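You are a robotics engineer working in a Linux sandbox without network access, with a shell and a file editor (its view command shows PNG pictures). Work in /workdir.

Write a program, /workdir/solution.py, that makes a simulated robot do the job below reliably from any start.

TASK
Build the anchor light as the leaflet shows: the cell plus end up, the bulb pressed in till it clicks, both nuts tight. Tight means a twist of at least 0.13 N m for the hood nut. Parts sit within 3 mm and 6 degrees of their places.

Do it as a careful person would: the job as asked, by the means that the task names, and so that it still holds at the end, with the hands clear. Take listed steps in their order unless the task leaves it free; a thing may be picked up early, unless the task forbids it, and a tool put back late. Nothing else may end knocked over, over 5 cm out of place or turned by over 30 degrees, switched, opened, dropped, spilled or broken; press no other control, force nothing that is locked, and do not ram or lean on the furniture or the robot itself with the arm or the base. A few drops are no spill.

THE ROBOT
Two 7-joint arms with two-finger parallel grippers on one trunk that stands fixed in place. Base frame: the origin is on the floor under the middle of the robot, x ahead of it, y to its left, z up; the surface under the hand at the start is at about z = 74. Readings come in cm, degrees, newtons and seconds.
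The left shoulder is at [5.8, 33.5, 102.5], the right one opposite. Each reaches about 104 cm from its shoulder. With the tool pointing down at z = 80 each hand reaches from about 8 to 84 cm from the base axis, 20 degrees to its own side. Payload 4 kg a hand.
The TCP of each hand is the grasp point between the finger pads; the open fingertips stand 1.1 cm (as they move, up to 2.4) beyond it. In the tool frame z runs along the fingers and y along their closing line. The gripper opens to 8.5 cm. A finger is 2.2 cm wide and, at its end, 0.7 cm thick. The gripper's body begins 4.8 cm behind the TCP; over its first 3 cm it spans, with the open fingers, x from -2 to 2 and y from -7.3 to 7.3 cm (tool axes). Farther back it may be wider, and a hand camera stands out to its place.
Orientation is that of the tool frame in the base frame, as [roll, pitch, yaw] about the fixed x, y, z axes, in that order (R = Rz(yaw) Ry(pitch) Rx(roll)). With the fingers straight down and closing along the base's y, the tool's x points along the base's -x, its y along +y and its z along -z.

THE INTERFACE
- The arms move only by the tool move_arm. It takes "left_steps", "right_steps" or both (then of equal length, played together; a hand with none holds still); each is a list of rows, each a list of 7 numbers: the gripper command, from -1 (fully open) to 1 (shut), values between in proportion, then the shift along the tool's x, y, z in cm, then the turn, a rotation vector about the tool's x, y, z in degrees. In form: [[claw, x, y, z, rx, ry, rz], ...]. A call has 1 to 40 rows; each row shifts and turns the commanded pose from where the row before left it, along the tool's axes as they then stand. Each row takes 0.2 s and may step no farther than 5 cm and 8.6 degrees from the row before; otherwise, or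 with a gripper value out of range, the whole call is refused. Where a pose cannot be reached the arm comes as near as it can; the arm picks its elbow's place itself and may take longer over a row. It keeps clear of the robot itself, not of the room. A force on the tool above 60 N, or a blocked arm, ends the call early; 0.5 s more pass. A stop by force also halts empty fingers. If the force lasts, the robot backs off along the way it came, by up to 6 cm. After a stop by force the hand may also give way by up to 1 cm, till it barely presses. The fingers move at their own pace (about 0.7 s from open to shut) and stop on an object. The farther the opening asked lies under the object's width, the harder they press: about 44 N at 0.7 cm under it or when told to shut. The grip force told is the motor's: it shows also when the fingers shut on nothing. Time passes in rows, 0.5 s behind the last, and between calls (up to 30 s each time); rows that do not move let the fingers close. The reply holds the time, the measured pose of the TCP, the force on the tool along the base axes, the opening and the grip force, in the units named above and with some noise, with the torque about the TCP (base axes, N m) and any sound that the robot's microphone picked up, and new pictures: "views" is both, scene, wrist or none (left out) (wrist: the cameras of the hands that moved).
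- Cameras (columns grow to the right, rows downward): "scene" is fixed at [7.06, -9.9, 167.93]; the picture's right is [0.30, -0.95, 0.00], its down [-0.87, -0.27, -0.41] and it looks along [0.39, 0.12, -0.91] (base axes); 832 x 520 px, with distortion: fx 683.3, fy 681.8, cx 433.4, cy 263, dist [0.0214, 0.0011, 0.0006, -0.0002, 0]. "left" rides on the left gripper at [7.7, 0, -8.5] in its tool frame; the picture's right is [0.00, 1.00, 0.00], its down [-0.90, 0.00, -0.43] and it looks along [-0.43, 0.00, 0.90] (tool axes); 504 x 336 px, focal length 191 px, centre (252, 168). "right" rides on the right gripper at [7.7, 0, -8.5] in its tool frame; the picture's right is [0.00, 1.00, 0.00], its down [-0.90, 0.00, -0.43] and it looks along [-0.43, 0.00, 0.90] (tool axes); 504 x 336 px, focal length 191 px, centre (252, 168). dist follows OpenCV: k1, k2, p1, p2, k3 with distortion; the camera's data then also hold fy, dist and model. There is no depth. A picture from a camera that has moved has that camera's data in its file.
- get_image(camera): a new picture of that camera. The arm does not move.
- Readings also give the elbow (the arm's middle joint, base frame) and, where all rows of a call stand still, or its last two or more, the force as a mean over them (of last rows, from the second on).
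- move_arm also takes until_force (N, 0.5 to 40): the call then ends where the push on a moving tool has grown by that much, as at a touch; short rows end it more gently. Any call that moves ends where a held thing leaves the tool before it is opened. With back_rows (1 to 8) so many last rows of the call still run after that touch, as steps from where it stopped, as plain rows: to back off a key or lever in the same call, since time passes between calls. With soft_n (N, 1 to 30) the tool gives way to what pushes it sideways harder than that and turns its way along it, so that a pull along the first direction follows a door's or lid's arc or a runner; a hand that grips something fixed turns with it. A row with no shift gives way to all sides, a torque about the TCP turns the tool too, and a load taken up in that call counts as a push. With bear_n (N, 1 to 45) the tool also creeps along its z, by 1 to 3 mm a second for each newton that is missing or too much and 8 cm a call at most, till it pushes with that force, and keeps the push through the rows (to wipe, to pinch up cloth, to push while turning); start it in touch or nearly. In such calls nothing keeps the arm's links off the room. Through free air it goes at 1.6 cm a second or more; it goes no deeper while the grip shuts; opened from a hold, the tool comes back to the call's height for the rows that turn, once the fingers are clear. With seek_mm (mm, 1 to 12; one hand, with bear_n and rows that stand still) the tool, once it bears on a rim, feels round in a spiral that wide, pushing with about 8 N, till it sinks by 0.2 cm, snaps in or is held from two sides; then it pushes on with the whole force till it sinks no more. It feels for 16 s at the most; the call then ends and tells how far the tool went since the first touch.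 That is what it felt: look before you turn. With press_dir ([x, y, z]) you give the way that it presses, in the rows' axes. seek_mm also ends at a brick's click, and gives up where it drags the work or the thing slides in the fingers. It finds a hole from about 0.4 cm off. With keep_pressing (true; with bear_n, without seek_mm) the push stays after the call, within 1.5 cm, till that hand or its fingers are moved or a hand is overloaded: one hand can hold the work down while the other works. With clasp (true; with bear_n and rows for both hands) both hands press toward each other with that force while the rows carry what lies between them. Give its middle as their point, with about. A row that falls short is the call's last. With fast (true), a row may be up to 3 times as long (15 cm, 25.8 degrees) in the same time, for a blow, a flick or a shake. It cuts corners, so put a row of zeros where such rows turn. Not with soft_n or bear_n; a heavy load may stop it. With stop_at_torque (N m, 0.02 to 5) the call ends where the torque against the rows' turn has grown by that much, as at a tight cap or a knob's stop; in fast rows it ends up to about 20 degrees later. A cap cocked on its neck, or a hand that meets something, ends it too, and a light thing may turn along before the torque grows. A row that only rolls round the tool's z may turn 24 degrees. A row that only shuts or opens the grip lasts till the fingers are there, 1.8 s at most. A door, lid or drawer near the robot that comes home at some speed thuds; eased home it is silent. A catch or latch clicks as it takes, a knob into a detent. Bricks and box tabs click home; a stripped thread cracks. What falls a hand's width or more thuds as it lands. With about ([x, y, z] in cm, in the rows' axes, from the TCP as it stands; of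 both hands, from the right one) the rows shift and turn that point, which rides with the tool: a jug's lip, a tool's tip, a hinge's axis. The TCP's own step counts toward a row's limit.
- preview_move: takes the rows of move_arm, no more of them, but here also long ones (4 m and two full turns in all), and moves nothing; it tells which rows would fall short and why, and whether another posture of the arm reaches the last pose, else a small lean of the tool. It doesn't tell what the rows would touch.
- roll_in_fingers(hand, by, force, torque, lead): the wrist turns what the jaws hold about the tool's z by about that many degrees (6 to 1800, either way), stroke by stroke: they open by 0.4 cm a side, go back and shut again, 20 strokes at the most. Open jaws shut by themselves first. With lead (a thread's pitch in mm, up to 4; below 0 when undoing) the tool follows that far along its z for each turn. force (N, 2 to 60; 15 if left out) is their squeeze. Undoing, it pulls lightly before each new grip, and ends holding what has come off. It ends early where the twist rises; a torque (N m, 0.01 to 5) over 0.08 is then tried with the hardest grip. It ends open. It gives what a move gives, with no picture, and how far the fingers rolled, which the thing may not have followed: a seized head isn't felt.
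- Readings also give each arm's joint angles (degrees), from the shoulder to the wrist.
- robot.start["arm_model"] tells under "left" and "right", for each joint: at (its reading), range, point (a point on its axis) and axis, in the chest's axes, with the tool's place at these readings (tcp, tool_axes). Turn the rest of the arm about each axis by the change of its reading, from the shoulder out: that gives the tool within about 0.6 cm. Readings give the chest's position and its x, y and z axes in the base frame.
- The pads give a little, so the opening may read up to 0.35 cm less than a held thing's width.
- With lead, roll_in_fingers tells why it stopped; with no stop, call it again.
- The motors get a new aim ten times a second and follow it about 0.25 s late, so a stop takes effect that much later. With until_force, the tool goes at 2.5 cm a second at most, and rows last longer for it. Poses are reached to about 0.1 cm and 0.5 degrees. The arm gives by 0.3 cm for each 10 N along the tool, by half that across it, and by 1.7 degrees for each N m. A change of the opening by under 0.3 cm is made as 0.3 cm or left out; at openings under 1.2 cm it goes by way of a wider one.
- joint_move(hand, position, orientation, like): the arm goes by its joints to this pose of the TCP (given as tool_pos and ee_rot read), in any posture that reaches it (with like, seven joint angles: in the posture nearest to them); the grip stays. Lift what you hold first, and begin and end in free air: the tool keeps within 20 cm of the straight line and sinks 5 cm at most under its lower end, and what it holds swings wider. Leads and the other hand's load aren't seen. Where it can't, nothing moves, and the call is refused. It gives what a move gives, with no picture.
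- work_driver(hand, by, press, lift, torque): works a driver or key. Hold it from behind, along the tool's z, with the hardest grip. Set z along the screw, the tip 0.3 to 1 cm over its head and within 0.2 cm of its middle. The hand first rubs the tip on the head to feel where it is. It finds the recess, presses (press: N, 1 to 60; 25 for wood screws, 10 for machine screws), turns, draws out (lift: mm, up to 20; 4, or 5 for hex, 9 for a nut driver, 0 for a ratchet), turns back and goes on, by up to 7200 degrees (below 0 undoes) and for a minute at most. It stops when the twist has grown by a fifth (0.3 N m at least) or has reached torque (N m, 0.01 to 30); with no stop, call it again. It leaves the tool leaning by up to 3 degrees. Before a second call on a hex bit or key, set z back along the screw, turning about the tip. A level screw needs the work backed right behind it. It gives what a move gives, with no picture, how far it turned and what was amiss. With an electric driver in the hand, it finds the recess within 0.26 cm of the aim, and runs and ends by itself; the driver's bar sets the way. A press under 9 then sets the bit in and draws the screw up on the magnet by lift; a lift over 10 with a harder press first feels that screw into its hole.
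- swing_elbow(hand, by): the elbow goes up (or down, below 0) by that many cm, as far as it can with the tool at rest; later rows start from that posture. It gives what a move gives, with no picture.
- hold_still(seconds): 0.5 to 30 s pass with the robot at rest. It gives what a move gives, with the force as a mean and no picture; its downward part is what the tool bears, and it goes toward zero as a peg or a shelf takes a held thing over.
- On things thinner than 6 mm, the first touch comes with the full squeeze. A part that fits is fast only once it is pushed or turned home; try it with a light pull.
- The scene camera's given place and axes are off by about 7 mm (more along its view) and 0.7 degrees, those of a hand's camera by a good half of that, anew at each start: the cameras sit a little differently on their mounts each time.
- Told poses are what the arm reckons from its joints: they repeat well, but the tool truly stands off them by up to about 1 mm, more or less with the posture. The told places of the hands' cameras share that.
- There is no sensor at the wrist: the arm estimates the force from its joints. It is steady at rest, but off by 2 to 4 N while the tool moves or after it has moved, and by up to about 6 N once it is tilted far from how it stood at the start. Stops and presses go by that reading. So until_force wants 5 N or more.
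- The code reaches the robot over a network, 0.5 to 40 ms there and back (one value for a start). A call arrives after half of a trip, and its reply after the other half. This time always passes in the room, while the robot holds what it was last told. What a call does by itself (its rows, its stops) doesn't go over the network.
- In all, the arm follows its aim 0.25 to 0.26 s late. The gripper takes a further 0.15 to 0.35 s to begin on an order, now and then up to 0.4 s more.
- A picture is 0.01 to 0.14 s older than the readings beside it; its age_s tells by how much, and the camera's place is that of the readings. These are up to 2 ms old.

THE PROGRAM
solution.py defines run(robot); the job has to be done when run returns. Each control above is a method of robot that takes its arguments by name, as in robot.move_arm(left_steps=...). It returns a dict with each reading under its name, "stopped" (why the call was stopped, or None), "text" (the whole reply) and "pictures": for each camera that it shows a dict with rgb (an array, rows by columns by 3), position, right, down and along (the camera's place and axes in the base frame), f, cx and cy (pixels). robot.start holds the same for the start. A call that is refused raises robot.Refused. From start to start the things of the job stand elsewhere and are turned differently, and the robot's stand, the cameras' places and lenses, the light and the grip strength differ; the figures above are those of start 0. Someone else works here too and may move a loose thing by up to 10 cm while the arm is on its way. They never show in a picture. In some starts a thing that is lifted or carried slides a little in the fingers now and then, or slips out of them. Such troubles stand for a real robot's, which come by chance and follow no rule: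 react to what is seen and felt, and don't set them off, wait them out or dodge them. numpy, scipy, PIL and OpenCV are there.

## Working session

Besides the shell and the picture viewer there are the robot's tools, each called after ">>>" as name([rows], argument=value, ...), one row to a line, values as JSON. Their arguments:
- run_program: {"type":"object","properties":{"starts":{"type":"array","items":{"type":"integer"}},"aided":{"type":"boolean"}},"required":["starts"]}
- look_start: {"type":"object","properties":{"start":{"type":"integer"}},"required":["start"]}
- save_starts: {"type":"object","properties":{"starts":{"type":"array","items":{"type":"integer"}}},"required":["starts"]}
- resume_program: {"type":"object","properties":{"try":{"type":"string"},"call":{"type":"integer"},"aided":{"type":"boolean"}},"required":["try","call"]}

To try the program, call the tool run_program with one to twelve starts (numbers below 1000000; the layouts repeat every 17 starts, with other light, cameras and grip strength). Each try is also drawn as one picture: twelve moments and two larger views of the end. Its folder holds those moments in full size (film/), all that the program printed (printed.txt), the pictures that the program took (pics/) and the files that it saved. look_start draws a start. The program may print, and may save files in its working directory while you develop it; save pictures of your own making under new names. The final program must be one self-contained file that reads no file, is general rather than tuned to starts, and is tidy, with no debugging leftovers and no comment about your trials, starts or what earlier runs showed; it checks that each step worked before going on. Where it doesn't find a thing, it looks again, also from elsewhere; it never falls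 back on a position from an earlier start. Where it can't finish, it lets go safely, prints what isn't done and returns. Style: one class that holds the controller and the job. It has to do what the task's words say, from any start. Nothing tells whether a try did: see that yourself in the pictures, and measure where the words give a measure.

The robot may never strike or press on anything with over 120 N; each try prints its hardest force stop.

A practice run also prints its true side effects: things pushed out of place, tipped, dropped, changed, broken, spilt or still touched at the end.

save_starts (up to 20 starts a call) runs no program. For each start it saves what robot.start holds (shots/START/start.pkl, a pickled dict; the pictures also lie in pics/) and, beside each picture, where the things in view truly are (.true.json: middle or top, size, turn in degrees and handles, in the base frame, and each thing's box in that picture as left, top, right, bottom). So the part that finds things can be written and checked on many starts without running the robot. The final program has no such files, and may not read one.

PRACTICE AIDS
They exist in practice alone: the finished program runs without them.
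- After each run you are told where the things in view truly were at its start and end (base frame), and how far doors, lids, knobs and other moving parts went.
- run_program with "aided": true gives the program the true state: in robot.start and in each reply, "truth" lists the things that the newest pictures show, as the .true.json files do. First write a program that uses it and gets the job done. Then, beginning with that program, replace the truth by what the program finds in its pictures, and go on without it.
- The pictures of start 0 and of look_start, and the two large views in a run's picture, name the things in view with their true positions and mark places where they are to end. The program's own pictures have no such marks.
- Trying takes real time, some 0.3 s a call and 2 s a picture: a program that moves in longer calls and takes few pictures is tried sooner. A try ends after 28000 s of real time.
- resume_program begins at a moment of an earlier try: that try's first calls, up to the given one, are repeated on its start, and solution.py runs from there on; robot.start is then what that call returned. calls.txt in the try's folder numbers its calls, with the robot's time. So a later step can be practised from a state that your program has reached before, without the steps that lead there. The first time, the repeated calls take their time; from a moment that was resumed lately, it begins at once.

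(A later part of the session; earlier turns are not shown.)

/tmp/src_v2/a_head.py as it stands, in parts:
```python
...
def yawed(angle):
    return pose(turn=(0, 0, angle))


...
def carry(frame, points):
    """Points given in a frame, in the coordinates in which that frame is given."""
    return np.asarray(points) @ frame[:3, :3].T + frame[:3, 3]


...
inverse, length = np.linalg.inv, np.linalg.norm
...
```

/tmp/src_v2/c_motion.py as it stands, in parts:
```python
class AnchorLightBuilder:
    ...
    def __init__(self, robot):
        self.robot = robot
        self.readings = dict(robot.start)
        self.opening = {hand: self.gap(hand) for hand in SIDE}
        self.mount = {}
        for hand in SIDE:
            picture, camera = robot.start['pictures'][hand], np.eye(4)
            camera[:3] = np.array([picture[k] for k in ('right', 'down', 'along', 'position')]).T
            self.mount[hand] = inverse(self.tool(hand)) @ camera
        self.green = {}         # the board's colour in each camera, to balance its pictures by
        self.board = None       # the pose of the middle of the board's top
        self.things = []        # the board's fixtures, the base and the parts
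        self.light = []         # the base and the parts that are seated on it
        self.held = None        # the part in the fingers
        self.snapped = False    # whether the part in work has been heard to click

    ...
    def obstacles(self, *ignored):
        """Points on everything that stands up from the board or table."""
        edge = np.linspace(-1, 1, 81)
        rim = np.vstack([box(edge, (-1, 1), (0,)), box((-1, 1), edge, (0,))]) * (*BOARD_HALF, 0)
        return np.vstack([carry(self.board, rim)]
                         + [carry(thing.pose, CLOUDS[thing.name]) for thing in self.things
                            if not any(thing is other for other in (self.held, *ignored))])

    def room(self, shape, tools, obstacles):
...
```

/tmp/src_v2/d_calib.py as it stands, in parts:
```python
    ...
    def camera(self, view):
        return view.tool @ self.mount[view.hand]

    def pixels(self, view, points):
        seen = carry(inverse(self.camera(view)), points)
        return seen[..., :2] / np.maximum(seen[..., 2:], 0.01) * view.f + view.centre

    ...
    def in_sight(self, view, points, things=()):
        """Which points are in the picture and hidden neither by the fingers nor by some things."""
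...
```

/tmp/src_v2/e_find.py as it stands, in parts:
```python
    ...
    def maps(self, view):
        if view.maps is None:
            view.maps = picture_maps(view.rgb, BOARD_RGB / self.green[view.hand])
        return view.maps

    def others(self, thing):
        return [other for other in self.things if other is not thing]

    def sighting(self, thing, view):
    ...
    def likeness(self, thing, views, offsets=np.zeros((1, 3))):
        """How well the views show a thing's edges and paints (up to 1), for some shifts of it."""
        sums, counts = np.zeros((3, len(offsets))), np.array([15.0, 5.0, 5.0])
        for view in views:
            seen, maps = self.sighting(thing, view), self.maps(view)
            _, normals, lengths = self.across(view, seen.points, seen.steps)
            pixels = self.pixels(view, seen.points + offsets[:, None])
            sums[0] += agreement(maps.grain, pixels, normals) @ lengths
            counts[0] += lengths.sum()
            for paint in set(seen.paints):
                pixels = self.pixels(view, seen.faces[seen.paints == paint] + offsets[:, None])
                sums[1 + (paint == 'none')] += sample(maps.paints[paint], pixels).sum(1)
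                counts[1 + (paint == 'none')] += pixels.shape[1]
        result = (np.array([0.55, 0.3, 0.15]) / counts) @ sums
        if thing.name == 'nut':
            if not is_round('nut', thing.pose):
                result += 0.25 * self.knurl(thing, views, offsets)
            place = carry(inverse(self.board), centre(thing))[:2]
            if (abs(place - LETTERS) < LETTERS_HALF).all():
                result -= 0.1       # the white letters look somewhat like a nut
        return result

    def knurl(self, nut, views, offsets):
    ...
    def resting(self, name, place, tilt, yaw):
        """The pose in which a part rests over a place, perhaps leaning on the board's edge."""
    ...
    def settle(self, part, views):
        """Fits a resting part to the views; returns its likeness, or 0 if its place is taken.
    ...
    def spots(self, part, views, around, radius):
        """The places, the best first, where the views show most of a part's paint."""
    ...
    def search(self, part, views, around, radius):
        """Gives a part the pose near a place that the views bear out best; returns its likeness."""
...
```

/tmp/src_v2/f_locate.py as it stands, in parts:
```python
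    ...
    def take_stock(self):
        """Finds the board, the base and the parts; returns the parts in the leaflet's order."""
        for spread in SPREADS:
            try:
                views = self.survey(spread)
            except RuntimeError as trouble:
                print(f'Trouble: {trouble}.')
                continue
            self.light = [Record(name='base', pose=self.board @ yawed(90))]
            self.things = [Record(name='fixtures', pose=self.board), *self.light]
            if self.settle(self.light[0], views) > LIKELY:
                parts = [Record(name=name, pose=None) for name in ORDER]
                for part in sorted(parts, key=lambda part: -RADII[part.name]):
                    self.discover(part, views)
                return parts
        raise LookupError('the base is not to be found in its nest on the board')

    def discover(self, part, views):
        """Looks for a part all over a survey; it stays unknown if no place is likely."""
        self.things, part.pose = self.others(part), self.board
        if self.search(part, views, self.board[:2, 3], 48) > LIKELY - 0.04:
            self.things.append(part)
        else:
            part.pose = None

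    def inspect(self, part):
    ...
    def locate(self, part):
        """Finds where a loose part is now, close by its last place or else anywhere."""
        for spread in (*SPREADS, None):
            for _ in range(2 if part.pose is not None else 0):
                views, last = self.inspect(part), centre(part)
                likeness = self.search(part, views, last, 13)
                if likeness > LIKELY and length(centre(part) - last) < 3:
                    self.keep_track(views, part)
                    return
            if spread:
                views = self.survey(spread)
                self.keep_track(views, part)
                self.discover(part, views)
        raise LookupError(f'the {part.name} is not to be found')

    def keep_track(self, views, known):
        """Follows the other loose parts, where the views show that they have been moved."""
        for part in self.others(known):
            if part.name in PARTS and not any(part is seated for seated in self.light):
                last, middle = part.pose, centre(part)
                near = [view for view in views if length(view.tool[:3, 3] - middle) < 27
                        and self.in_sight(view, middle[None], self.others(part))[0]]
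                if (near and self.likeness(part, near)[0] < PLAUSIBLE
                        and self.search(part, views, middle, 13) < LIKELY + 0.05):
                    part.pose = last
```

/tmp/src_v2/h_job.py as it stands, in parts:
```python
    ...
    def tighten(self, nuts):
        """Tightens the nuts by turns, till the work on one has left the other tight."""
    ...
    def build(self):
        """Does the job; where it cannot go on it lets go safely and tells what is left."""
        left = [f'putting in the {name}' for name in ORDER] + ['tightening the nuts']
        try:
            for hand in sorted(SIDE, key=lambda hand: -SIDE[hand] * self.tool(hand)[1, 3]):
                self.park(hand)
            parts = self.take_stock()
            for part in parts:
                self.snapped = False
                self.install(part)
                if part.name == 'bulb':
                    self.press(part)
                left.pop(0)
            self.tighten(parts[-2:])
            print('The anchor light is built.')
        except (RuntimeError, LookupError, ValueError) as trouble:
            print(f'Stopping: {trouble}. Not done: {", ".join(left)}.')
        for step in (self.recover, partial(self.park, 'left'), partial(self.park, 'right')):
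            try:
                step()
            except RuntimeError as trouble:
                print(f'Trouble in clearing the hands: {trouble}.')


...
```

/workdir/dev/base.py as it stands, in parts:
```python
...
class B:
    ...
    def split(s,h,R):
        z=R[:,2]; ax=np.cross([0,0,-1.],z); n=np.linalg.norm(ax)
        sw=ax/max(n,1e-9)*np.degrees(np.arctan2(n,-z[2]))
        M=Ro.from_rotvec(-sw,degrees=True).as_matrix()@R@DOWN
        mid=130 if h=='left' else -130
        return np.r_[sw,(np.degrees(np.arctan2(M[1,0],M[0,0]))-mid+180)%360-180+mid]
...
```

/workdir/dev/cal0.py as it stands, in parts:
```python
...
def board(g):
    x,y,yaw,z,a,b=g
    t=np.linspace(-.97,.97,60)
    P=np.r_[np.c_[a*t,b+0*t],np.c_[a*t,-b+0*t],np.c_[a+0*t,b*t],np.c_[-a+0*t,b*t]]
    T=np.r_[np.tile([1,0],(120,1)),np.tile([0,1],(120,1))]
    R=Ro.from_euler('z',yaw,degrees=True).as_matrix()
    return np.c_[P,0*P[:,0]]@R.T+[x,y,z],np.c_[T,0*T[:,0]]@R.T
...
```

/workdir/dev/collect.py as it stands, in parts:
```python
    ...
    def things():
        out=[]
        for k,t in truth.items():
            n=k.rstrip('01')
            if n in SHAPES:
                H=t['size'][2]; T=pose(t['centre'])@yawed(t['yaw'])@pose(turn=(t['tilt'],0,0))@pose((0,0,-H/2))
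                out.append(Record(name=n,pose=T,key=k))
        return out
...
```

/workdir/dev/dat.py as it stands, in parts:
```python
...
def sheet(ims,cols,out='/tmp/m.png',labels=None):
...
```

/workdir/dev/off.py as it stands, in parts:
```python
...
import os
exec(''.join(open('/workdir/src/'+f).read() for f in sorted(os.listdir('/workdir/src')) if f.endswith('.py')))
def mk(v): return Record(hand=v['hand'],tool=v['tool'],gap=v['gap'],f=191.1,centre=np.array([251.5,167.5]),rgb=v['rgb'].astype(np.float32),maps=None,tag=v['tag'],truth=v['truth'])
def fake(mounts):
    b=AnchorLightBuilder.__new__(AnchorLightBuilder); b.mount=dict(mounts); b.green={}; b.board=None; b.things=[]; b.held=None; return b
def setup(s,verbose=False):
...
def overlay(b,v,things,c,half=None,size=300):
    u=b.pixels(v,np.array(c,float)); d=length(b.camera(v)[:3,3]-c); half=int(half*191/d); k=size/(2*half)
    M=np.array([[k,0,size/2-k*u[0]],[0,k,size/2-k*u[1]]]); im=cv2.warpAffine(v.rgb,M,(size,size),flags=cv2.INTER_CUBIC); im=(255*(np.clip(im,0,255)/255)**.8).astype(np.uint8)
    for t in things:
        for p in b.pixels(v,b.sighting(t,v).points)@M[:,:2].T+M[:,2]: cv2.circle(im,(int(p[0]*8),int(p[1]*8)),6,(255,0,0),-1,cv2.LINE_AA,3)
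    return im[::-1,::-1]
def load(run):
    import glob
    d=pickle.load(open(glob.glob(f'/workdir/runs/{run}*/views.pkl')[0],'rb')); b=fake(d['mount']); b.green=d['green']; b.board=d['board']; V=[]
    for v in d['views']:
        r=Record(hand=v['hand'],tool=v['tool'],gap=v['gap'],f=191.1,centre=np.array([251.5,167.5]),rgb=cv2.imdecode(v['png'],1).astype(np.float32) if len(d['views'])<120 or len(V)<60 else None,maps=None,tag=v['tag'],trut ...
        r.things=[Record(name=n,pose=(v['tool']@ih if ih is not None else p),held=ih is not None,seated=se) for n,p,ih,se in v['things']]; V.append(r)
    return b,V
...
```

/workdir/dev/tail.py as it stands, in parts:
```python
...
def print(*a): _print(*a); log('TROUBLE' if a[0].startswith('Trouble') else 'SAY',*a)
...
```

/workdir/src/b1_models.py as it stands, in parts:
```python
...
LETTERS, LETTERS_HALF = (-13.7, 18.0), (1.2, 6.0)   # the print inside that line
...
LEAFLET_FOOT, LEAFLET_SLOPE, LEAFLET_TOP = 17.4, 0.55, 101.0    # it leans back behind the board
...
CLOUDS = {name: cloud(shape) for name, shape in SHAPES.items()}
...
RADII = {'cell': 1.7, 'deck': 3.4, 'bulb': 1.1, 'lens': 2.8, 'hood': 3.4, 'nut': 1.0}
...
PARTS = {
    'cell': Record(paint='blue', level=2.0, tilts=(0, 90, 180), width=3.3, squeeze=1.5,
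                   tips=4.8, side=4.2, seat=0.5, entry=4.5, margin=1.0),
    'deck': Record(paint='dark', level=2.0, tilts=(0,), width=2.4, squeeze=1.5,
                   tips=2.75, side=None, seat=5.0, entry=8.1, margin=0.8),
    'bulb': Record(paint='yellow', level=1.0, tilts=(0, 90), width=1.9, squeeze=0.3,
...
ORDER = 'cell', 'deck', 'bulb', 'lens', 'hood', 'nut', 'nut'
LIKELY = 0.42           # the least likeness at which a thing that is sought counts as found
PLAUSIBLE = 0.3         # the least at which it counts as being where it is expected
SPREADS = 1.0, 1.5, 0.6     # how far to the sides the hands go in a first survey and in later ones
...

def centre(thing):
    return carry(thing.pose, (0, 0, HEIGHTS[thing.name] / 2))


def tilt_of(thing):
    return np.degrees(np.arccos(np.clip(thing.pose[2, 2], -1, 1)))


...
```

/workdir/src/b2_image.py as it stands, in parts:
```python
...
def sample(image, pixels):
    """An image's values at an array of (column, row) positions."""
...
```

```bash
cd /workdir && grep -H "search .* r13" runs/02[0-5]*/log.txt runs/03[89]*/log.txt | awk '{print $6, $3, $1}' | sort -n | head -40 | sed 's/runs\///; s/\/log.txt://' | tr '\n' ';'; echo; for n in cell deck bulb lens hood nut; do grep -h "search $n r13" runs/02[0-5]*/log.txt runs/03[89]*/log.txt | awk '{print $5}' | sort -n | awk -v n=$n '{a[NR]=$1} END{print n,"close",NR,a[1],a[2],a[3],a[int(NR/10)],a[int(NR/2)]}'; grep -h "search $n r48" runs/02[0-5]*/log.txt runs/03[89]*/log.txt | awk '{print $5}' | sort -n | awk -v n=$n '{a[NR]=$1} END{print n,"survey",NR,a[1],a[2],a[3],a[int(NR/10)],a[int(NR/2)]}'; grep -h "settle $n " runs/02[0-5]*/log.txt runs/03[89]*/log.txt | awk '{print $4}' | sort -n | awk -v n=$n '{a[NR]=$1} END{print n,"pick",NR,a[1],a[2],a[3],a[4],a[5],a[int(NR/10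)],a[int(NR/2)]}'; done
```

```text
0.35 bulb 020_start35;0.35 bulb 020_start35;0.37 bulb 020_start35;0.37 bulb 020_start35;0.40 bulb 039_start121;0.40 bulb 039_start121;0.40 bulb 039_start121;0.41 bulb 039_start121;0.41 bulb 039_start121;0.41 bulb 039_start121;0.48 nut 021_start36;0.50 nut 021_start36;0.51 bulb 039_start116;0.52 bulb 039_start124;0.52 nut 021_start36;0.53 bulb 038_start1097;0.54 bulb 021_start36;0.54 bulb 021_start39;0.54 bulb 022_start48;0.54 bulb 023_start43;0.54 bulb 023_start48;0.54 bulb 038_start1056;0.54 bulb 039_start123;0.54 nut 021_start36;0.55 bulb 022_start36;0.55 bulb 039_start124;0.56 bulb 038_start1039;0.56 nut 021_start36;0.57 nut 022_start48;0.57 nut 022_start48;0.58 bulb 024_start49;0.58 bulb 038_start110;0.58 nut 022_start48;0.58 nut 022_start48;0.59 bulb 020_start34;0.59 bulb 023_start38;0.59 bulb 023_start40;0.59 bulb 039_start122;0.59 nut 022_start48;0.60 bulb 021_start37;
cell close 59 0.64 0.65 0.65 0.68 0.74
cell survey 39 0.61 0.61 0.64 0.64 0.70
cell pick 53 0.14 0.15 0.17 0.25 0.46 0.46 0.68
deck close 48 0.70 0.72 0.73 0.73 0.79
deck survey 39 0.69 0.69 0.74 0.74 0.80
deck pick 45 0.11 0.13 0.14 0.67 0.68 0.67 0.75
bulb close 69 0.35 0.35 0.37 0.40 0.60
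bulb survey 45 0.25 0.33 0.37 0.38 0.53
bulb pick 59 0.41 0.42 0.44 0.47 0.48 0.48 0.58
lens close 41 0.63 0.64 0.65 0.66 0.70
lens survey 42 0.00 0.00 0.00 0.00 0.73
lens pick 39 0.14 0.19 0.64 0.71 0.71 0.64 0.75
hood close 37 0.68 0.69 0.69 0.69 0.72
hood survey 39 0.62 0.63 0.63 0.63 0.67
hood pick 37 0.66 0.66 0.66 0.67 0.67 0.66 0.70
nut close 108 0.48 0.50 0.52 0.59 0.76
nut survey 78 0.44 0.49 0.51 0.59 0.67
nut pick 97 0.11 0.20 0.36 0.40 0.42 0.46 0.63
```

```bash
cd /workdir && python3 - <<'E'
def sub(p,a,b):
    p='/workdir/src/'+p; s=open(p).read(); assert s.count(a)==1,(p,a,s.count(a)); open(p,'w').write(s.replace(a,b))
sub('f_locate.py','''        """Finds the board, the base and the parts; returns the parts in the leaflet's order."""''','''        """Finds the board, the base and the parts."""''')
sub('f_locate.py','''                parts = [Record(name=name, pose=None) for name in ORDER]
                for part in sorted(parts, key=lambda part: -RADII[part.name]):
                    self.discover(part, views)
                return parts
''','''                self.discover(self.parts, views)
                return
''')
sub('f_locate.py','''    def discover(self, part, views):
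        """Looks for a part all over a survey; it stays unknown if no place is likely."""
        self.things, part.pose = self.others(part), self.board
        if self.search(part, views, self.board[:2, 3], 48) > LIKELY - 0.04:
            self.things.append(part)
        else:
            part.pose = None
''','''    def claim(self, parts, views):
        """Gives one part after another the likeliest place still free; returns their total score.

        A part stays unknown if no place is likely.
        """
        self.things = self.others(*parts)
        for part in parts:
            part.pose = self.board
            part.score = self.search(part, views, self.board[:2, 3], 48)
            if part.score > LIKELY - 0.04:
                self.things.append(part)
            else:
                part.pose = None
        return sum(part.score for part in parts)

    def discover(self, parts, views):
        """Looks for some parts all over a survey, the large ones first.

        Those that are in doubt may have been taken for one another, so they try the other order.
        """
        parts = sorted(parts, key=lambda part: -RADII[part.name])
        self.claim(parts, views)
        unsure = [part for part in parts if part.score < SURE]
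        total = sum(part.score for part in unsure)
        if len(unsure) > 1 and self.claim(unsure[::-1], views) < total:
            self.claim(unsure, views)
''')
sub('f_locate.py','''                self.keep_track(views, part)
                self.discover(part, views)
''','''                self.keep_track(views, part)
                self.discover([other for other in self.loose()
                               if other is part or other.score < SURE], views)
''')
sub('f_locate.py','''        for part in self.others(known):
            if part.name in PARTS and not any(part is seated for seated in self.light):
''','''        for part in self.loose():
            if part is not known and part.pose is not None:
''')
sub('e_find.py','''    def others(self, thing):
        return [other for other in self.things if other is not thing]
''','''    def others(self, *things):
        return without(self.things, things)

    def loose(self):
        return without(self.parts, self.light)
''')
sub('c_motion.py','''        return np.vstack([carry(self.board, rim)]
                         + [carry(thing.pose, CLOUDS[thing.name]) for thing in self.things
                            if not any(thing is other for other in (self.held, *ignored))])
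''','''        return np.vstack([carry(self.board, rim)] + [carry(thing.pose, CLOUDS[thing.name])
                                                     for thing in self.others(self.held, *ignored)])
''')
sub('c_motion.py','''        self.things = []        # the board's fixtures, the base and the parts
''','''        self.parts = [Record(name=name, pose=None, score=0.0) for name in ORDER]
        self.things = []        # the board's fixtures, the base and the parts that have been found
''')
sub('b1_models.py','''def centre(thing):''','''def without(things, unwanted):
    return [thing for thing in things if all(thing is not other for other in unwanted)]


def centre(thing):''')
sub('b1_models.py','''LIKELY = 0.42           # the least likeness at which a thing that is sought counts as found
''','''SURE = 0.6              # a likeness that no other thing than the one sought comes near
LIKELY = 0.42           # the least at which a thing that is sought counts as found
''')
sub('h_job.py','''            parts = self.take_stock()
            for part in parts:
''','''            self.take_stock()
            for part in self.parts:
''')
sub('h_job.py','self.tighten(parts[-2:])','self.tighten(self.parts[-2:])')
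E
cat > /tmp/e2.py <<'E'
exec(open('/workdir/dev/off.py').read())
import glob,json
from multiprocessing import Pool
cv2.setNumThreads(1)
MODE=sys.argv[1]
def degrade(v,rng,k):
    im=v.rgb
    if MODE=='bright': im=im*np.float32([1.15,1.12,1.05])
    if MODE=='blur': im=cv2.GaussianBlur(im,(0,0),.8)
    if MODE=='noise': im=im*.7+rng.normal(0,3.5,im.shape)
    v.rgb=np.clip(im,0,255).round().astype(np.float32)
def one(d):
    t0=time.time()
    run=os.path.basename(os.path.dirname(d))
    b,V=load(run); rng=np.random.default_rng(0)
    sv=[v for v in V[:11] if v.tag=='survey' and v.rgb is not None][-10:]
    for v in sv: degrade(v,rng,0)
    k={'bright':np.float32([1.15,1.12,1.05]),'noise':.7}.get(MODE,1)
    b.green={h:g*k for h,g in b.green.items()}
    s=int(run.split('start')[1].split('_')[0])
    T=sum([json.load(open(f'/workdir/shots/{s%17}/pics/000_{c}.true.json'))['things'] for c in('scene','left','right')],[])
    b.light=[Record(name='base',pose=b.board@yawed(90))]; b.things=[Record(name='fixtures',pose=b.board),*b.light]
    out=[run[9:],'base %.2f'%b.settle(b.light[0],sv)]
    b.parts=[Record(name=n,pose=None,score=0) for n in ORDER]; b.discover(b.parts,sv)
    for p in b.parts:
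        e=99 if p.pose is None else min(length(centre(p)-t['centre']) for t in T if t['name'].endswith(p.name))
        out.append(f'{p.name} {p.score:.2f}'+(f' **{e:.1f}**' if e>.45 else ''))
    return ' '.join(out)+f' {time.time()-t0:.0f}s'
if __name__=='__main__':
    with Pool(2) as P:
        for r in P.imap(one,sorted(sum([glob.glob(f'/workdir/runs/{g}/views.pkl') for g in sys.argv[2:]],[]))): print(r,flush=True)
E
OMP_NUM_THREADS=1 python3 /tmp/e2.py plain '03[89]*' '02[3-4]*'
```

```text
38 base 0.63 cell 0.76 deck 0.82 bulb 0.52 lens 0.67 hood 0.67 nut 0.80 nut 0.77 18s
40 base 0.64 cell 0.73 deck 0.74 bulb 0.58 lens 0.77 hood 0.68 nut 0.72 nut 0.67 18s
41 base 0.65 cell 0.66 deck 0.81 bulb 0.64 lens 0.72 hood 0.74 nut 0.79 nut 0.70 18s
42 base 0.64 cell 0.69 deck 0.83 bulb 0.65 lens 0.73 hood 0.70 nut 0.61 nut 0.59 19s
43 base 0.64 cell 0.70 deck 0.77 bulb 0.56 lens 0.72 hood 0.67 nut 0.64 nut 0.58 22s
48 base 0.63 cell 0.77 deck 0.80 bulb 0.65 lens 0.74 hood 0.64 nut 0.69 nut 0.53 18s
44 base 0.65 cell 0.75 deck 0.79 bulb 0.61 lens 0.70 hood 0.64 nut 0.63 nut 0.55 17s
45 base 0.64 cell 0.61 deck 0.81 bulb 0.69 lens 0.72 hood 0.67 nut 0.76 nut 0.70 17s
47 base 0.63 cell 0.68 deck 0.82 bulb 0.63 lens 0.73 hood 0.67 nut 0.64 nut 0.63 15s
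49 base 0.64 cell 0.75 deck 0.76 bulb 0.61 lens 0.79 hood 0.69 nut 0.76 nut 0.60 17s
50 base 0.64 cell 0.67 deck 0.80 bulb 0.66 lens 0.79 hood 0.69 nut 0.78 nut 0.65 15s
1032 base 0.63 cell 0.73 deck 0.82 bulb 0.71 lens 0.70 hood 0.69 nut 0.68 nut 0.65 18s
1039 base 0.65 cell 0.65 deck 0.78 bulb 0.52 lens 0.76 hood 0.66 nut 0.75 nut 0.73 15s
1056 base 0.64 cell 0.65 deck 0.78 bulb 0.51 lens 0.75 hood 0.64 nut 0.72 nut 0.69 15s
1097 base 0.66 cell 0.70 deck 0.78 bulb 0.55 lens 0.71 hood 0.69 nut 0.65 nut 0.60 14s
1099 base 0.65 cell 0.61 deck 0.80 bulb 0.67 lens 0.73 hood 0.67 nut 0.76 nut 0.72 15s
110 base 0.62 cell 0.69 deck 0.81 bulb 0.62 lens 0.72 hood 0.73 nut 0.61 nut 0.61 15s
114 base 0.64 cell 0.74 deck 0.81 bulb 0.70 lens 0.67 hood 0.69 nut 0.67 nut 0.63 15s
115 base 0.63 cell 0.65 deck 0.82 bulb 0.64 lens 0.73 hood 0.70 nut 0.62 nut 0.62 14s
116 base 0.64 cell 0.76 deck 0.81 bulb 0.63 lens 0.73 hood 0.69 nut 0.70 nut 0.49 14s
117 base 0.65 cell 0.74 deck 0.76 bulb 0.63 lens 0.80 hood 0.69 nut 0.77 nut 0.62 13s
118 base 0.65 cell 0.68 deck 0.82 bulb 0.66 lens 0.81 hood 0.70 nut 0.80 nut 0.66 12s
119 base 0.66 cell 0.71 deck 0.82 bulb 0.61 lens 0.70 hood 0.69 nut 0.81 nut 0.66 14s
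120 base 0.64 cell 0.74 deck 0.84 bulb 0.60 lens 0.74 hood 0.65 nut 0.73 nut 0.62 14s
121 base 0.65 cell 0.65 deck 0.80 bulb 0.52 lens 0.77 hood 0.65 nut 0.73 nut 0.71 14s
122 base 0.65 cell 0.71 deck 0.81 bulb 0.68 lens 0.73 hood 0.67 nut 0.63 nut 0.62 16s
123 base 0.64 cell 0.73 deck 0.82 bulb 0.50 lens 0.69 hood 0.66 nut 0.79 nut 0.76 15s
124 base 0.65 cell 0.69 deck 0.69 bulb 0.53 lens 0.71 hood 0.71 nut 0.75 nut 0.69 14s
125 base 0.64 cell 0.72 deck 0.74 bulb 0.57 lens 0.78 hood 0.68 nut 0.73 nut 0.68 14s
```

```bash
cd /workdir && for m in bright blur noise; do echo == $m; OMP_NUM_THREADS=1 python3 /tmp/e2.py $m '03[89]*' ; done
```

```text
== bright
1032 base 0.63 cell 0.73 deck 0.82 bulb 0.69 lens 0.69 hood 0.68 nut 0.68 nut 0.65 17s
1039 base 0.65 cell 0.65 deck 0.77 bulb 0.52 lens 0.76 hood 0.65 nut 0.74 nut 0.73 14s
1056 base 0.63 cell 0.64 deck 0.77 bulb 0.45 **25.1** lens 0.75 hood 0.64 nut 0.72 nut 0.69 17s
1097 base 0.66 cell 0.70 deck 0.78 bulb 0.56 lens 0.71 hood 0.69 nut 0.65 nut 0.60 15s
1099 base 0.65 cell 0.61 deck 0.79 bulb 0.65 lens 0.73 hood 0.66 nut 0.76 nut 0.72 17s
110 base 0.61 cell 0.69 deck 0.81 bulb 0.60 lens 0.72 hood 0.73 nut 0.61 nut 0.61 17s
114 base 0.64 cell 0.74 deck 0.81 bulb 0.69 lens 0.67 hood 0.69 nut 0.67 nut 0.63 16s
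115 base 0.63 cell 0.66 deck 0.82 bulb 0.60 lens 0.73 hood 0.69 nut 0.61 nut 0.61 16s
116 base 0.64 cell 0.76 deck 0.81 bulb 0.63 lens 0.73 hood 0.68 nut 0.70 nut 0.49 15s
117 base 0.64 cell 0.74 deck 0.76 bulb 0.62 lens 0.80 hood 0.68 nut 0.76 nut 0.61 14s
118 base 0.64 cell 0.68 deck 0.81 bulb 0.59 lens 0.81 hood 0.69 nut 0.80 nut 0.65 13s
119 base 0.66 cell 0.71 deck 0.82 bulb 0.60 lens 0.70 hood 0.69 nut 0.81 nut 0.66 14s
120 base 0.63 cell 0.74 deck 0.84 bulb 0.55 lens 0.74 hood 0.64 nut 0.72 nut 0.62 14s
121 base 0.64 cell 0.65 deck 0.80 bulb 0.49 lens 0.76 hood 0.65 nut 0.71 nut 0.70 14s
122 base 0.64 cell 0.71 deck 0.81 bulb 0.64 lens 0.73 hood 0.66 nut 0.62 nut 0.62 15s
123 base 0.64 cell 0.73 deck 0.81 bulb 0.45 lens 0.69 hood 0.65 nut 0.78 nut 0.75 15s
124 base 0.64 cell 0.69 deck 0.69 bulb 0.49 lens 0.71 hood 0.70 nut 0.75 nut 0.69 14s
125 base 0.63 cell 0.72 deck 0.74 bulb 0.55 lens 0.77 hood 0.68 nut 0.72 nut 0.67 14s
== blur
1032 base 0.62 cell 0.71 deck 0.81 bulb 0.71 lens 0.68 hood 0.67 nut 0.67 nut 0.64 15s
1039 base 0.65 cell 0.64 deck 0.77 bulb 0.52 lens 0.75 hood 0.65 nut 0.75 nut 0.72 14s
1056 base 0.63 cell 0.63 deck 0.77 bulb 0.50 lens 0.74 hood 0.63 nut 0.71 nut 0.68 15s
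1097 base 0.65 cell 0.69 deck 0.77 bulb 0.55 lens 0.70 hood 0.69 nut 0.64 nut 0.60 19s
1099 base 0.64 cell 0.60 deck 0.78 bulb 0.66 lens 0.72 hood 0.64 nut 0.75 nut 0.71 16s
110 base 0.62 cell 0.67 deck 0.80 bulb 0.64 lens 0.71 hood 0.71 nut 0.60 nut 0.60 15s
114 base 0.63 cell 0.72 deck 0.80 bulb 0.71 lens 0.66 hood 0.68 nut 0.66 nut 0.61 15s
115 base 0.62 cell 0.64 deck 0.80 bulb 0.64 lens 0.72 hood 0.68 nut 0.61 nut 0.61 15s
116 base 0.64 cell 0.75 deck 0.79 bulb 0.63 lens 0.71 hood 0.66 nut 0.69 nut 0.52 16s
117 base 0.65 cell 0.73 deck 0.75 bulb 0.63 lens 0.78 hood 0.68 nut 0.76 nut 0.60 15s
118 base 0.65 cell 0.67 deck 0.80 bulb 0.66 lens 0.80 hood 0.68 nut 0.80 nut 0.65 13s
119 base 0.66 cell 0.70 deck 0.81 bulb 0.61 lens 0.68 hood 0.68 nut 0.80 nut 0.65 16s
120 base 0.63 cell 0.73 deck 0.83 bulb 0.60 lens 0.74 hood 0.64 nut 0.72 nut 0.62 16s
121 base 0.65 cell 0.64 deck 0.80 bulb 0.50 lens 0.76 hood 0.65 nut 0.72 nut 0.70 15s
122 base 0.64 cell 0.70 deck 0.79 bulb 0.67 lens 0.71 hood 0.66 nut 0.61 nut 0.61 15s
123 base 0.63 cell 0.72 deck 0.80 bulb 0.48 lens 0.67 hood 0.65 nut 0.77 nut 0.75 15s
124 base 0.64 cell 0.67 deck 0.68 bulb 0.53 lens 0.70 hood 0.68 nut 0.74 nut 0.69 14s
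125 base 0.63 cell 0.71 deck 0.74 bulb 0.56 lens 0.76 hood 0.68 nut 0.72 nut 0.67 15s
== noise
1032 base 0.59 cell 0.69 deck 0.76 bulb 0.68 lens 0.62 hood 0.65 nut 0.65 nut 0.62 18s
1039 base 0.61 cell 0.61 deck 0.66 bulb 0.49 lens 0.70 hood 0.60 nut 0.72 nut 0.72 19s
1056 base 0.60 cell 0.62 deck 0.65 bulb 0.48 lens 0.69 hood 0.56 nut 0.69 nut 0.67 23s
1097 base 0.62 cell 0.64 deck 0.73 bulb 0.52 lens 0.62 hood 0.67 nut 0.62 nut 0.55 21s
1099 base 0.61 cell 0.58 deck 0.69 bulb 0.62 lens 0.65 hood 0.63 nut 0.73 nut 0.67 19s
110 base 0.58 cell 0.60 deck 0.74 bulb 0.53 lens 0.64 hood 0.70 nut 0.57 **23.1** nut 0.57 26s
114 base 0.60 cell 0.70 deck 0.75 bulb 0.67 lens 0.56 hood 0.65 nut 0.64 nut 0.57 26s
115 base 0.59 cell 0.61 deck 0.75 bulb 0.61 lens 0.66 hood 0.67 nut 0.59 nut 0.59 25s
116 base 0.60 cell 0.70 deck 0.75 bulb 0.61 lens 0.65 hood 0.65 nut 0.66 nut 0.48 22s
117 base 0.62 cell 0.70 deck 0.69 bulb 0.60 lens 0.73 hood 0.66 nut 0.72 nut 0.58 19s
118 base 0.62 cell 0.65 deck 0.78 bulb 0.62 lens 0.77 hood 0.66 nut 0.76 nut 0.63 19s
119 base 0.62 cell 0.67 deck 0.75 bulb 0.59 lens 0.63 hood 0.66 nut 0.76 nut 0.62 21s
120 base 0.61 cell 0.70 deck 0.75 bulb 0.58 lens 0.68 hood 0.59 nut 0.70 nut 0.59 26s
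121 base 0.62 cell 0.63 deck 0.69 bulb 0.50 lens 0.72 hood 0.59 nut 0.70 nut 0.68 22s
122 base 0.61 cell 0.66 deck 0.76 bulb 0.65 lens 0.66 hood 0.62 nut 0.58 nut 0.59 28s
123 base 0.60 cell 0.69 deck 0.75 bulb 0.44 lens 0.62 hood 0.60 nut 0.75 nut 0.73 22s
124 base 0.61 cell 0.63 deck 0.60 bulb 0.51 lens 0.66 hood 0.68 nut 0.71 nut 0.66 19s
125 base 0.60 cell 0.68 deck 0.69 bulb 0.54 lens 0.72 hood 0.62 nut 0.72 nut 0.66 18s
```

```bash
cd /workdir && cat > /tmp/e3.py <<'E'
import sys
src=open('/tmp/e2.py').read().split("if __name__")[0].replace("    return ' '.join(out)+f' {time.time()-t0:.0f}s'","    return b,sv,T")
exec(src)
rows=[]
for MODE,run,name in(('bright','038_start1056','bulb'),('noise','038_start110','nut')):
    b,sv,T=one(f'/workdir/runs/{run}/views.pkl')
    for p in b.parts:
        if p.name==name:
            print(run,p.name,p.score,carry(inverse(b.board),centre(p)),tilt_of(p),'spots',carry(inverse(b.board),b.spots(p,sv,b.board[:2,3],48))[:,:2].round(1).tolist())
            near=sorted([v for v in sv if b.in_sight(v,centre(p)[None],b.others(p))[0]],key=lambda v:length(b.camera(v)[:3,3]-centre(p)))[:4]
            rows.append(np.hstack([overlay(b,v,k,centre(p),4,180) for v in near for k in([],[p])]))
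            if name=='bulb':
                t=[t for t in T if 'bulb' in t['name']][0]; p.pose=b.resting('bulb',np.array(t['centre']),90,90); print('true',b.search(p,sv,np.array(t['centre']),3))
sheet(rows,1,'/tmp/e3.png')
E
OMP_NUM_THREADS=1 python3 /tmp/e3.py x
```

```text
038_start1056 bulb 0.4492447597231699 [-2.6  47.4   0.05] 90.01667180664093 spots [[1.7, 24.0], [-17.5, 25.3], [-18.7, 46.9], [-10.3, 45.6], [-17.9, 40.5], [-17.9, 38.9], [-0.7, 38.4], [-3.1, 46.4]]
true 0.4489358897715326
038_start110 nut 0.5741131040589811 [ 17.59 -18.95   0.13] 89.95803702835536 spots [[-4.0, -32.0], [16.4, -18.0], [16.4, -14.8], [-4.0, -5.2], [13.2, -48.0], [-4.4, 4.4], [-13.6, 20.4], [-4.4, 2.0]]
038_start110 nut 0.5687543684683164 [ -5.   -23.24   1.01] 0.053096473429054415 spots [[-5.2, -23.6], [-4.0, -32.0], [16.4, -15.6], [-4.0, -5.2], [13.2, -48.0], [-4.4, 4.4]]
```

View /tmp/e3.png

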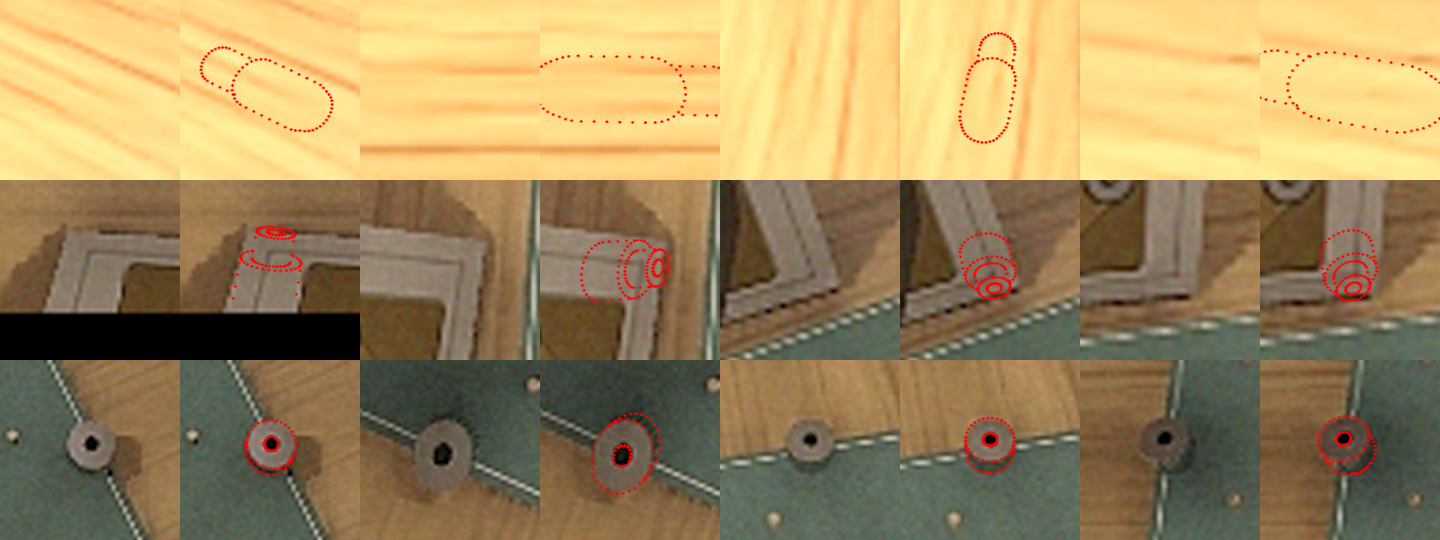

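```bash
cd /workdir && python3 - <<'E'
def sub(p,a,b):
    p='/workdir/src/'+p; s=open(p).read(); assert s.count(a)==1,(p,a,s.count(a)); open(p,'w').write(s.replace(a,b))
sub('e_find.py','''                counts[1 + (paint == 'none')] += pixels.shape[1]
''','''                counts[1 + (paint == 'none')] += pixels.shape[1]
                if paint == 'none' and thing.name in PARTS:     # its paint has to end with it
                    sums[2] -= sample(maps.paints[PARTS[thing.name].paint], pixels).sum(1)
''')
E
cat > /tmp/e4.py <<'E'
import sys
src=open('/tmp/e2.py').read().replace("    return ' '.join(out)+f' {time.time()-t0:.0f}s'","""    for n in('bulb','nut'):
        p=Record(name=n,pose=b.board); sc=b.search(p,sv,b.board[:2,3],48); out.append(f'| false {n} {sc:.2f} '+(str(carry(inverse(b.board),centre(p))[:2].round().tolist()) if sc>.38 else ''))
    return ' '.join(out)""")
exec(src)
E
for m in plain bright noise; do echo == $m; OMP_NUM_THREADS=1 python3 /tmp/e4.py $m '03[89]*' 023_start38; done
```

```text
< truncated: earlier output is in /tmp/bash_jobs.1000/8d5db48c7427/stdout >
se 0.65 cell 0.65 deck 0.80 bulb 0.51 lens 0.77 hood 0.65 nut 0.72 nut 0.71 | false bulb 0.00  | false nut 0.40 [7.0, -33.0]
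122 base 0.65 cell 0.71 deck 0.80 bulb 0.67 lens 0.71 hood 0.66 nut 0.62 nut 0.61 | false bulb 0.00  | false nut 0.42 [-14.0, 16.0]
123 base 0.64 cell 0.73 deck 0.81 bulb 0.49 lens 0.66 hood 0.65 nut 0.78 nut 0.75 | false bulb 0.27  | false nut 0.48 [18.0, -9.0]
124 base 0.65 cell 0.69 deck 0.68 bulb 0.52 lens 0.70 hood 0.70 nut 0.74 nut 0.69 | false bulb 0.00  | false nut 0.33 
125 base 0.64 cell 0.72 deck 0.74 bulb 0.57 lens 0.77 hood 0.68 nut 0.72 nut 0.66 | false bulb 0.30  | false nut 0.32 
== bright
38 base 0.63 cell 0.75 deck 0.82 bulb 0.47 lens 0.64 hood 0.66 nut 0.79 nut 0.75 | false bulb 0.36  | false nut 0.50 [18.0, -9.0]
1032 base 0.63 cell 0.73 deck 0.82 bulb 0.68 lens 0.68 hood 0.67 nut 0.67 nut 0.65 | false bulb 0.41 [14.0, 50.0] | false nut 0.34 
1039 base 0.65 cell 0.64 deck 0.77 bulb 0.52 lens 0.76 hood 0.65 nut 0.74 nut 0.72 | false bulb 0.00  | false nut 0.37 
1056 base 0.63 cell 0.63 deck 0.77 bulb 0.44 lens 0.74 hood 0.63 nut 0.71 nut 0.68 | false bulb 0.41 [-3.0, 47.0] | false nut 0.35 
1097 base 0.66 cell 0.70 deck 0.78 bulb 0.56 lens 0.70 hood 0.68 nut 0.64 nut 0.60 | false bulb 0.29  | false nut 0.37 
1099 base 0.65 cell 0.61 deck 0.79 bulb 0.63 lens 0.72 hood 0.65 nut 0.75 nut 0.69 | false bulb 0.35  | false nut 0.39 [4.0, -6.0]
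110 base 0.61 cell 0.69 deck 0.81 bulb 0.58 lens 0.71 hood 0.72 nut 0.61 nut 0.61 | false bulb 0.37  | false nut 0.51 [18.0, -19.0]
114 base 0.64 cell 0.74 deck 0.81 bulb 0.69 lens 0.66 hood 0.68 nut 0.66 nut 0.63 | false bulb 0.33  | false nut 0.35 
115 base 0.63 cell 0.66 deck 0.82 bulb 0.59 lens 0.71 hood 0.69 nut 0.60 nut 0.59 | false bulb 0.37  | false nut 0.33 
116 base 0.64 cell 0.76 deck 0.80 bulb 0.62 lens 0.71 hood 0.67 nut 0.69 nut 0.49 | false bulb 0.43 [14.0, 49.0] | false nut 0.35 
117 base 0.64 cell 0.74 deck 0.75 bulb 0.61 lens 0.80 hood 0.67 nut 0.76 nut 0.60 | false bulb 0.32  | false nut 0.34 
118 base 0.64 cell 0.68 deck 0.81 bulb 0.58 lens 0.80 hood 0.69 nut 0.79 nut 0.64 | false bulb 0.35  | false nut 0.34 
119 base 0.66 cell 0.71 deck 0.81 bulb 0.59 lens 0.68 hood 0.68 nut 0.80 nut 0.65 | false bulb 0.34  | false nut 0.34 
120 base 0.63 cell 0.74 deck 0.84 bulb 0.54 lens 0.73 hood 0.64 nut 0.72 nut 0.60 | false bulb 0.37  | false nut 0.38 
121 base 0.64 cell 0.64 deck 0.80 bulb 0.49 lens 0.76 hood 0.64 nut 0.70 nut 0.69 | false bulb 0.35  | false nut 0.43 [8.0, -34.0]
122 base 0.64 cell 0.71 deck 0.80 bulb 0.63 lens 0.71 hood 0.66 nut 0.61 nut 0.61 | false bulb 0.35  | false nut 0.41 [-14.0, 16.0]
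123 base 0.64 cell 0.73 deck 0.80 bulb 0.44 lens 0.66 hood 0.64 nut 0.78 nut 0.74 | false bulb 0.36  | false nut 0.49 [18.0, -9.0]
124 base 0.64 cell 0.69 deck 0.68 bulb 0.49 lens 0.70 hood 0.70 nut 0.74 nut 0.68 | false bulb 0.35  | false nut 0.33 
125 base 0.63 cell 0.72 deck 0.74 bulb 0.54 lens 0.77 hood 0.67 nut 0.71 nut 0.65 | false bulb 0.31  | false nut 0.34 
== noise
38 base 0.60 cell 0.72 deck 0.75 bulb 0.44 lens 0.58 hood 0.61 nut 0.76 nut 0.74 | false bulb 0.30  | false nut 0.48 [18.0, -9.0]
1032 base 0.59 cell 0.69 deck 0.75 bulb 0.67 lens 0.60 hood 0.65 nut 0.64 nut 0.61 | false bulb 0.30  | false nut 0.32 
1039 base 0.61 cell 0.61 deck 0.65 bulb 0.49 lens 0.70 hood 0.59 nut 0.72 nut 0.70 | false bulb 0.00  | false nut 0.34 
1056 base 0.60 cell 0.62 deck 0.64 bulb 0.48 lens 0.69 hood 0.56 nut 0.68 nut 0.65 | false bulb 0.38  | false nut 0.35 
1097 base 0.62 cell 0.64 deck 0.72 bulb 0.52 lens 0.60 hood 0.66 nut 0.61 nut 0.55 | false bulb 0.00  | false nut 0.35 
1099 base 0.61 cell 0.58 deck 0.68 bulb 0.61 lens 0.63 hood 0.63 nut 0.72 nut 0.65 | false bulb 0.00  | false nut 0.32 
110 base 0.58 cell 0.60 deck 0.73 bulb 0.51 lens 0.62 hood 0.69 nut 0.56 nut 0.56 | false bulb 0.33  | false nut 0.50 [17.0, -19.0]
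114 base 0.60 cell 0.70 deck 0.74 bulb 0.67 lens 0.53 hood 0.65 nut 0.63 nut 0.56 | false bulb 0.00  | false nut 0.32 
Still running in the background as job /tmp/bash_jobs.1000/8d5db48c7427 (pid 11712).
```

```bash
head -20 /tmp/bash_jobs.1000/8d5db48c7427/stdout; sleep 100; tail -11 /tmp/bash_jobs.1000/8d5db48c7427/stdout
```

```text
== plain
38 base 0.63 cell 0.76 deck 0.82 bulb 0.50 lens 0.64 hood 0.67 nut 0.79 nut 0.76 | false bulb 0.25  | false nut 0.50 [18.0, -9.0]
1032 base 0.63 cell 0.73 deck 0.82 bulb 0.71 lens 0.68 hood 0.68 nut 0.67 nut 0.65 | false bulb 0.34  | false nut 0.34 
1039 base 0.65 cell 0.65 deck 0.77 bulb 0.52 lens 0.76 hood 0.65 nut 0.75 nut 0.72 | false bulb 0.00  | false nut 0.37 
1056 base 0.64 cell 0.65 deck 0.77 bulb 0.50 lens 0.75 hood 0.64 nut 0.71 nut 0.67 | false bulb 0.31  | false nut 0.36 
1097 base 0.66 cell 0.70 deck 0.78 bulb 0.54 lens 0.70 hood 0.68 nut 0.64 nut 0.60 | false bulb 0.00  | false nut 0.37 
1099 base 0.65 cell 0.61 deck 0.79 bulb 0.66 lens 0.72 hood 0.66 nut 0.75 nut 0.69 | false bulb 0.00  | false nut 0.39 [4.0, -6.0]
110 base 0.62 cell 0.69 deck 0.81 bulb 0.61 lens 0.71 hood 0.73 nut 0.61 nut 0.60 | false bulb 0.36  | false nut 0.51 [18.0, -19.0]
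114 base 0.64 cell 0.74 deck 0.81 bulb 0.70 lens 0.66 hood 0.68 nut 0.66 nut 0.63 | false bulb 0.00  | false nut 0.34 
115 base 0.63 cell 0.65 deck 0.82 bulb 0.63 lens 0.71 hood 0.70 nut 0.60 nut 0.59 | false bulb 0.23  | false nut 0.33 
116 base 0.64 cell 0.76 deck 0.80 bulb 0.62 lens 0.71 hood 0.68 nut 0.69 nut 0.48 | false bulb 0.00  | false nut 0.35 
117 base 0.65 cell 0.74 deck 0.75 bulb 0.62 lens 0.80 hood 0.68 nut 0.76 nut 0.61 | false bulb 0.00  | false nut 0.31 
118 base 0.65 cell 0.68 deck 0.81 bulb 0.65 lens 0.81 hood 0.69 nut 0.80 nut 0.65 | false bulb 0.36  | false nut 0.00 
119 base 0.66 cell 0.71 deck 0.81 bulb 0.61 lens 0.68 hood 0.68 nut 0.80 nut 0.65 | false bulb 0.19  | false nut 0.34 
120 base 0.64 cell 0.74 deck 0.84 bulb 0.59 lens 0.73 hood 0.64 nut 0.73 nut 0.60 | false bulb 0.26  | false nut 0.37 
121 base 0.65 cell 0.65 deck 0.80 bulb 0.51 lens 0.77 hood 0.65 nut 0.72 nut 0.71 | false bulb 0.00  | false nut 0.40 [7.0, -33.0]
122 base 0.65 cell 0.71 deck 0.80 bulb 0.67 lens 0.71 hood 0.66 nut 0.62 nut 0.61 | false bulb 0.00  | false nut 0.42 [-14.0, 16.0]
123 base 0.64 cell 0.73 deck 0.81 bulb 0.49 lens 0.66 hood 0.65 nut 0.78 nut 0.75 | false bulb 0.27  | false nut 0.48 [18.0, -9.0]
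124 base 0.65 cell 0.69 deck 0.68 bulb 0.52 lens 0.70 hood 0.70 nut 0.74 nut 0.69 | false bulb 0.00  | false nut 0.33 
125 base 0.64 cell 0.72 deck 0.74 bulb 0.57 lens 0.77 hood 0.68 nut 0.72 nut 0.66 | false bulb 0.30  | false nut 0.32 
1099 base 0.61 cell 0.58 deck 0.68 bulb 0.61 lens 0.63 hood 0.63 nut 0.72 nut 0.65 | false bulb 0.00  | false nut 0.32 
110 base 0.58 cell 0.60 deck 0.73 bulb 0.51 lens 0.62 hood 0.69 nut 0.56 nut 0.56 | false bulb 0.33  | false nut 0.50 [17.0, -19.0]
114 base 0.60 cell 0.70 deck 0.74 bulb 0.67 lens 0.53 hood 0.65 nut 0.63 nut 0.56 | false bulb 0.00  | false nut 0.32 
115 base 0.59 cell 0.61 deck 0.74 bulb 0.59 lens 0.64 hood 0.66 nut 0.57 nut 0.56 | false bulb 0.31  | false nut 0.29 
116 base 0.60 cell 0.70 deck 0.74 bulb 0.60 lens 0.63 hood 0.65 nut 0.64 nut 0.46 | false bulb 0.31  | false nut 0.33 
117 base 0.62 cell 0.70 deck 0.67 bulb 0.59 lens 0.73 hood 0.66 nut 0.71 nut 0.56 | false bulb 0.00  | false nut 0.27 
118 base 0.62 cell 0.65 deck 0.77 bulb 0.61 lens 0.77 hood 0.66 nut 0.75 nut 0.62 | false bulb 0.31  | false nut 0.33 
119 base 0.62 cell 0.67 deck 0.75 bulb 0.59 lens 0.60 hood 0.65 nut 0.75 nut 0.61 | false bulb 0.20  | false nut 0.34 
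120 base 0.61 cell 0.70 deck 0.74 bulb 0.57 lens 0.66 hood 0.58 nut 0.69 nut 0.57 | false bulb 0.26  | false nut 0.36 
121 base 0.62 cell 0.63 deck 0.69 bulb 0.49 lens 0.72 hood 0.59 nut 0.69 nut 0.67 | false bulb 0.00  | false nut 0.36 
122 base 0.61 cell 0.66 deck 0.75 bulb 0.64 lens 0.63 hood 0.61 nut 0.58 nut 0.58 | false bulb 0.32  | false nut 0.39 [-14.0, 16.0]
```

```bash
cd /workdir && python3 - <<'E'
def sub(p,a,b):
    p='/workdir/src/'+p; s=open(p).read(); assert s.count(a)==1,(p,a,s.count(a)); open(p,'w').write(s.replace(a,b))
sub('e_find.py','''            if (abs(place - LETTERS) < LETTERS_HALF).all():
                result -= 0.1       # the white letters look somewhat like a nut
        return result
''','''            if (abs(place - LETTERS) < LETTERS_HALF).all() or place[0] > LEAFLET_FOOT - 0.8:
                result -= 0.12      # the white letters and the leaflet's corners look like a nut
        return result - 0.1 * any(length(centre(thing) - place) < 2 for place in self.decoys)
''')
sub('c_motion.py','''        self.held = None        # the part in the fingers
''','''        self.decoys = []        # places where a close look did not bear out the part being sought
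        self.held = None        # the part in the fingers
''')
sub('f_locate.py','''                if likeness > LIKELY and length(centre(part) - last) < 3:
                    self.keep_track(views, part)
                    return
            if spread:
''','''                if likeness > LIKELY and length(centre(part) - last) < 3:
                    self.decoys = []
                    self.keep_track(views, part)
                    return
            if part.pose is not None:
                self.decoys.append(centre(part))
            if spread:
''')
E
sed -i 's/b.things=\[\]; b.held=None; return b/b.things=[]; b.held=None; b.decoys=[]; b.parts=[]; b.light=[]; return b/' dev/off.py; sed -n '/def locate/,/^$/p' src/f_locate.py
```

```text
    def locate(self, part):
        """Finds where a loose part is now, close by its last place or else anywhere."""
        for spread in (*SPREADS, None):
            for _ in range(2 if part.pose is not None else 0):
                views, last = self.inspect(part), centre(part)
                likeness = self.search(part, views, last, 13)
                if likeness > LIKELY and length(centre(part) - last) < 3:
                    self.decoys = []
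                    self.keep_track(views, part)
                    return
            if part.pose is not None:
                self.decoys.append(centre(part))
            if spread:
                views = self.survey(spread)
                self.keep_track(views, part)
                self.discover([other for other in self.loose()
                               if other is part or other.score < SURE], views)
        raise LookupError(f'the {part.name} is not to be found')
```

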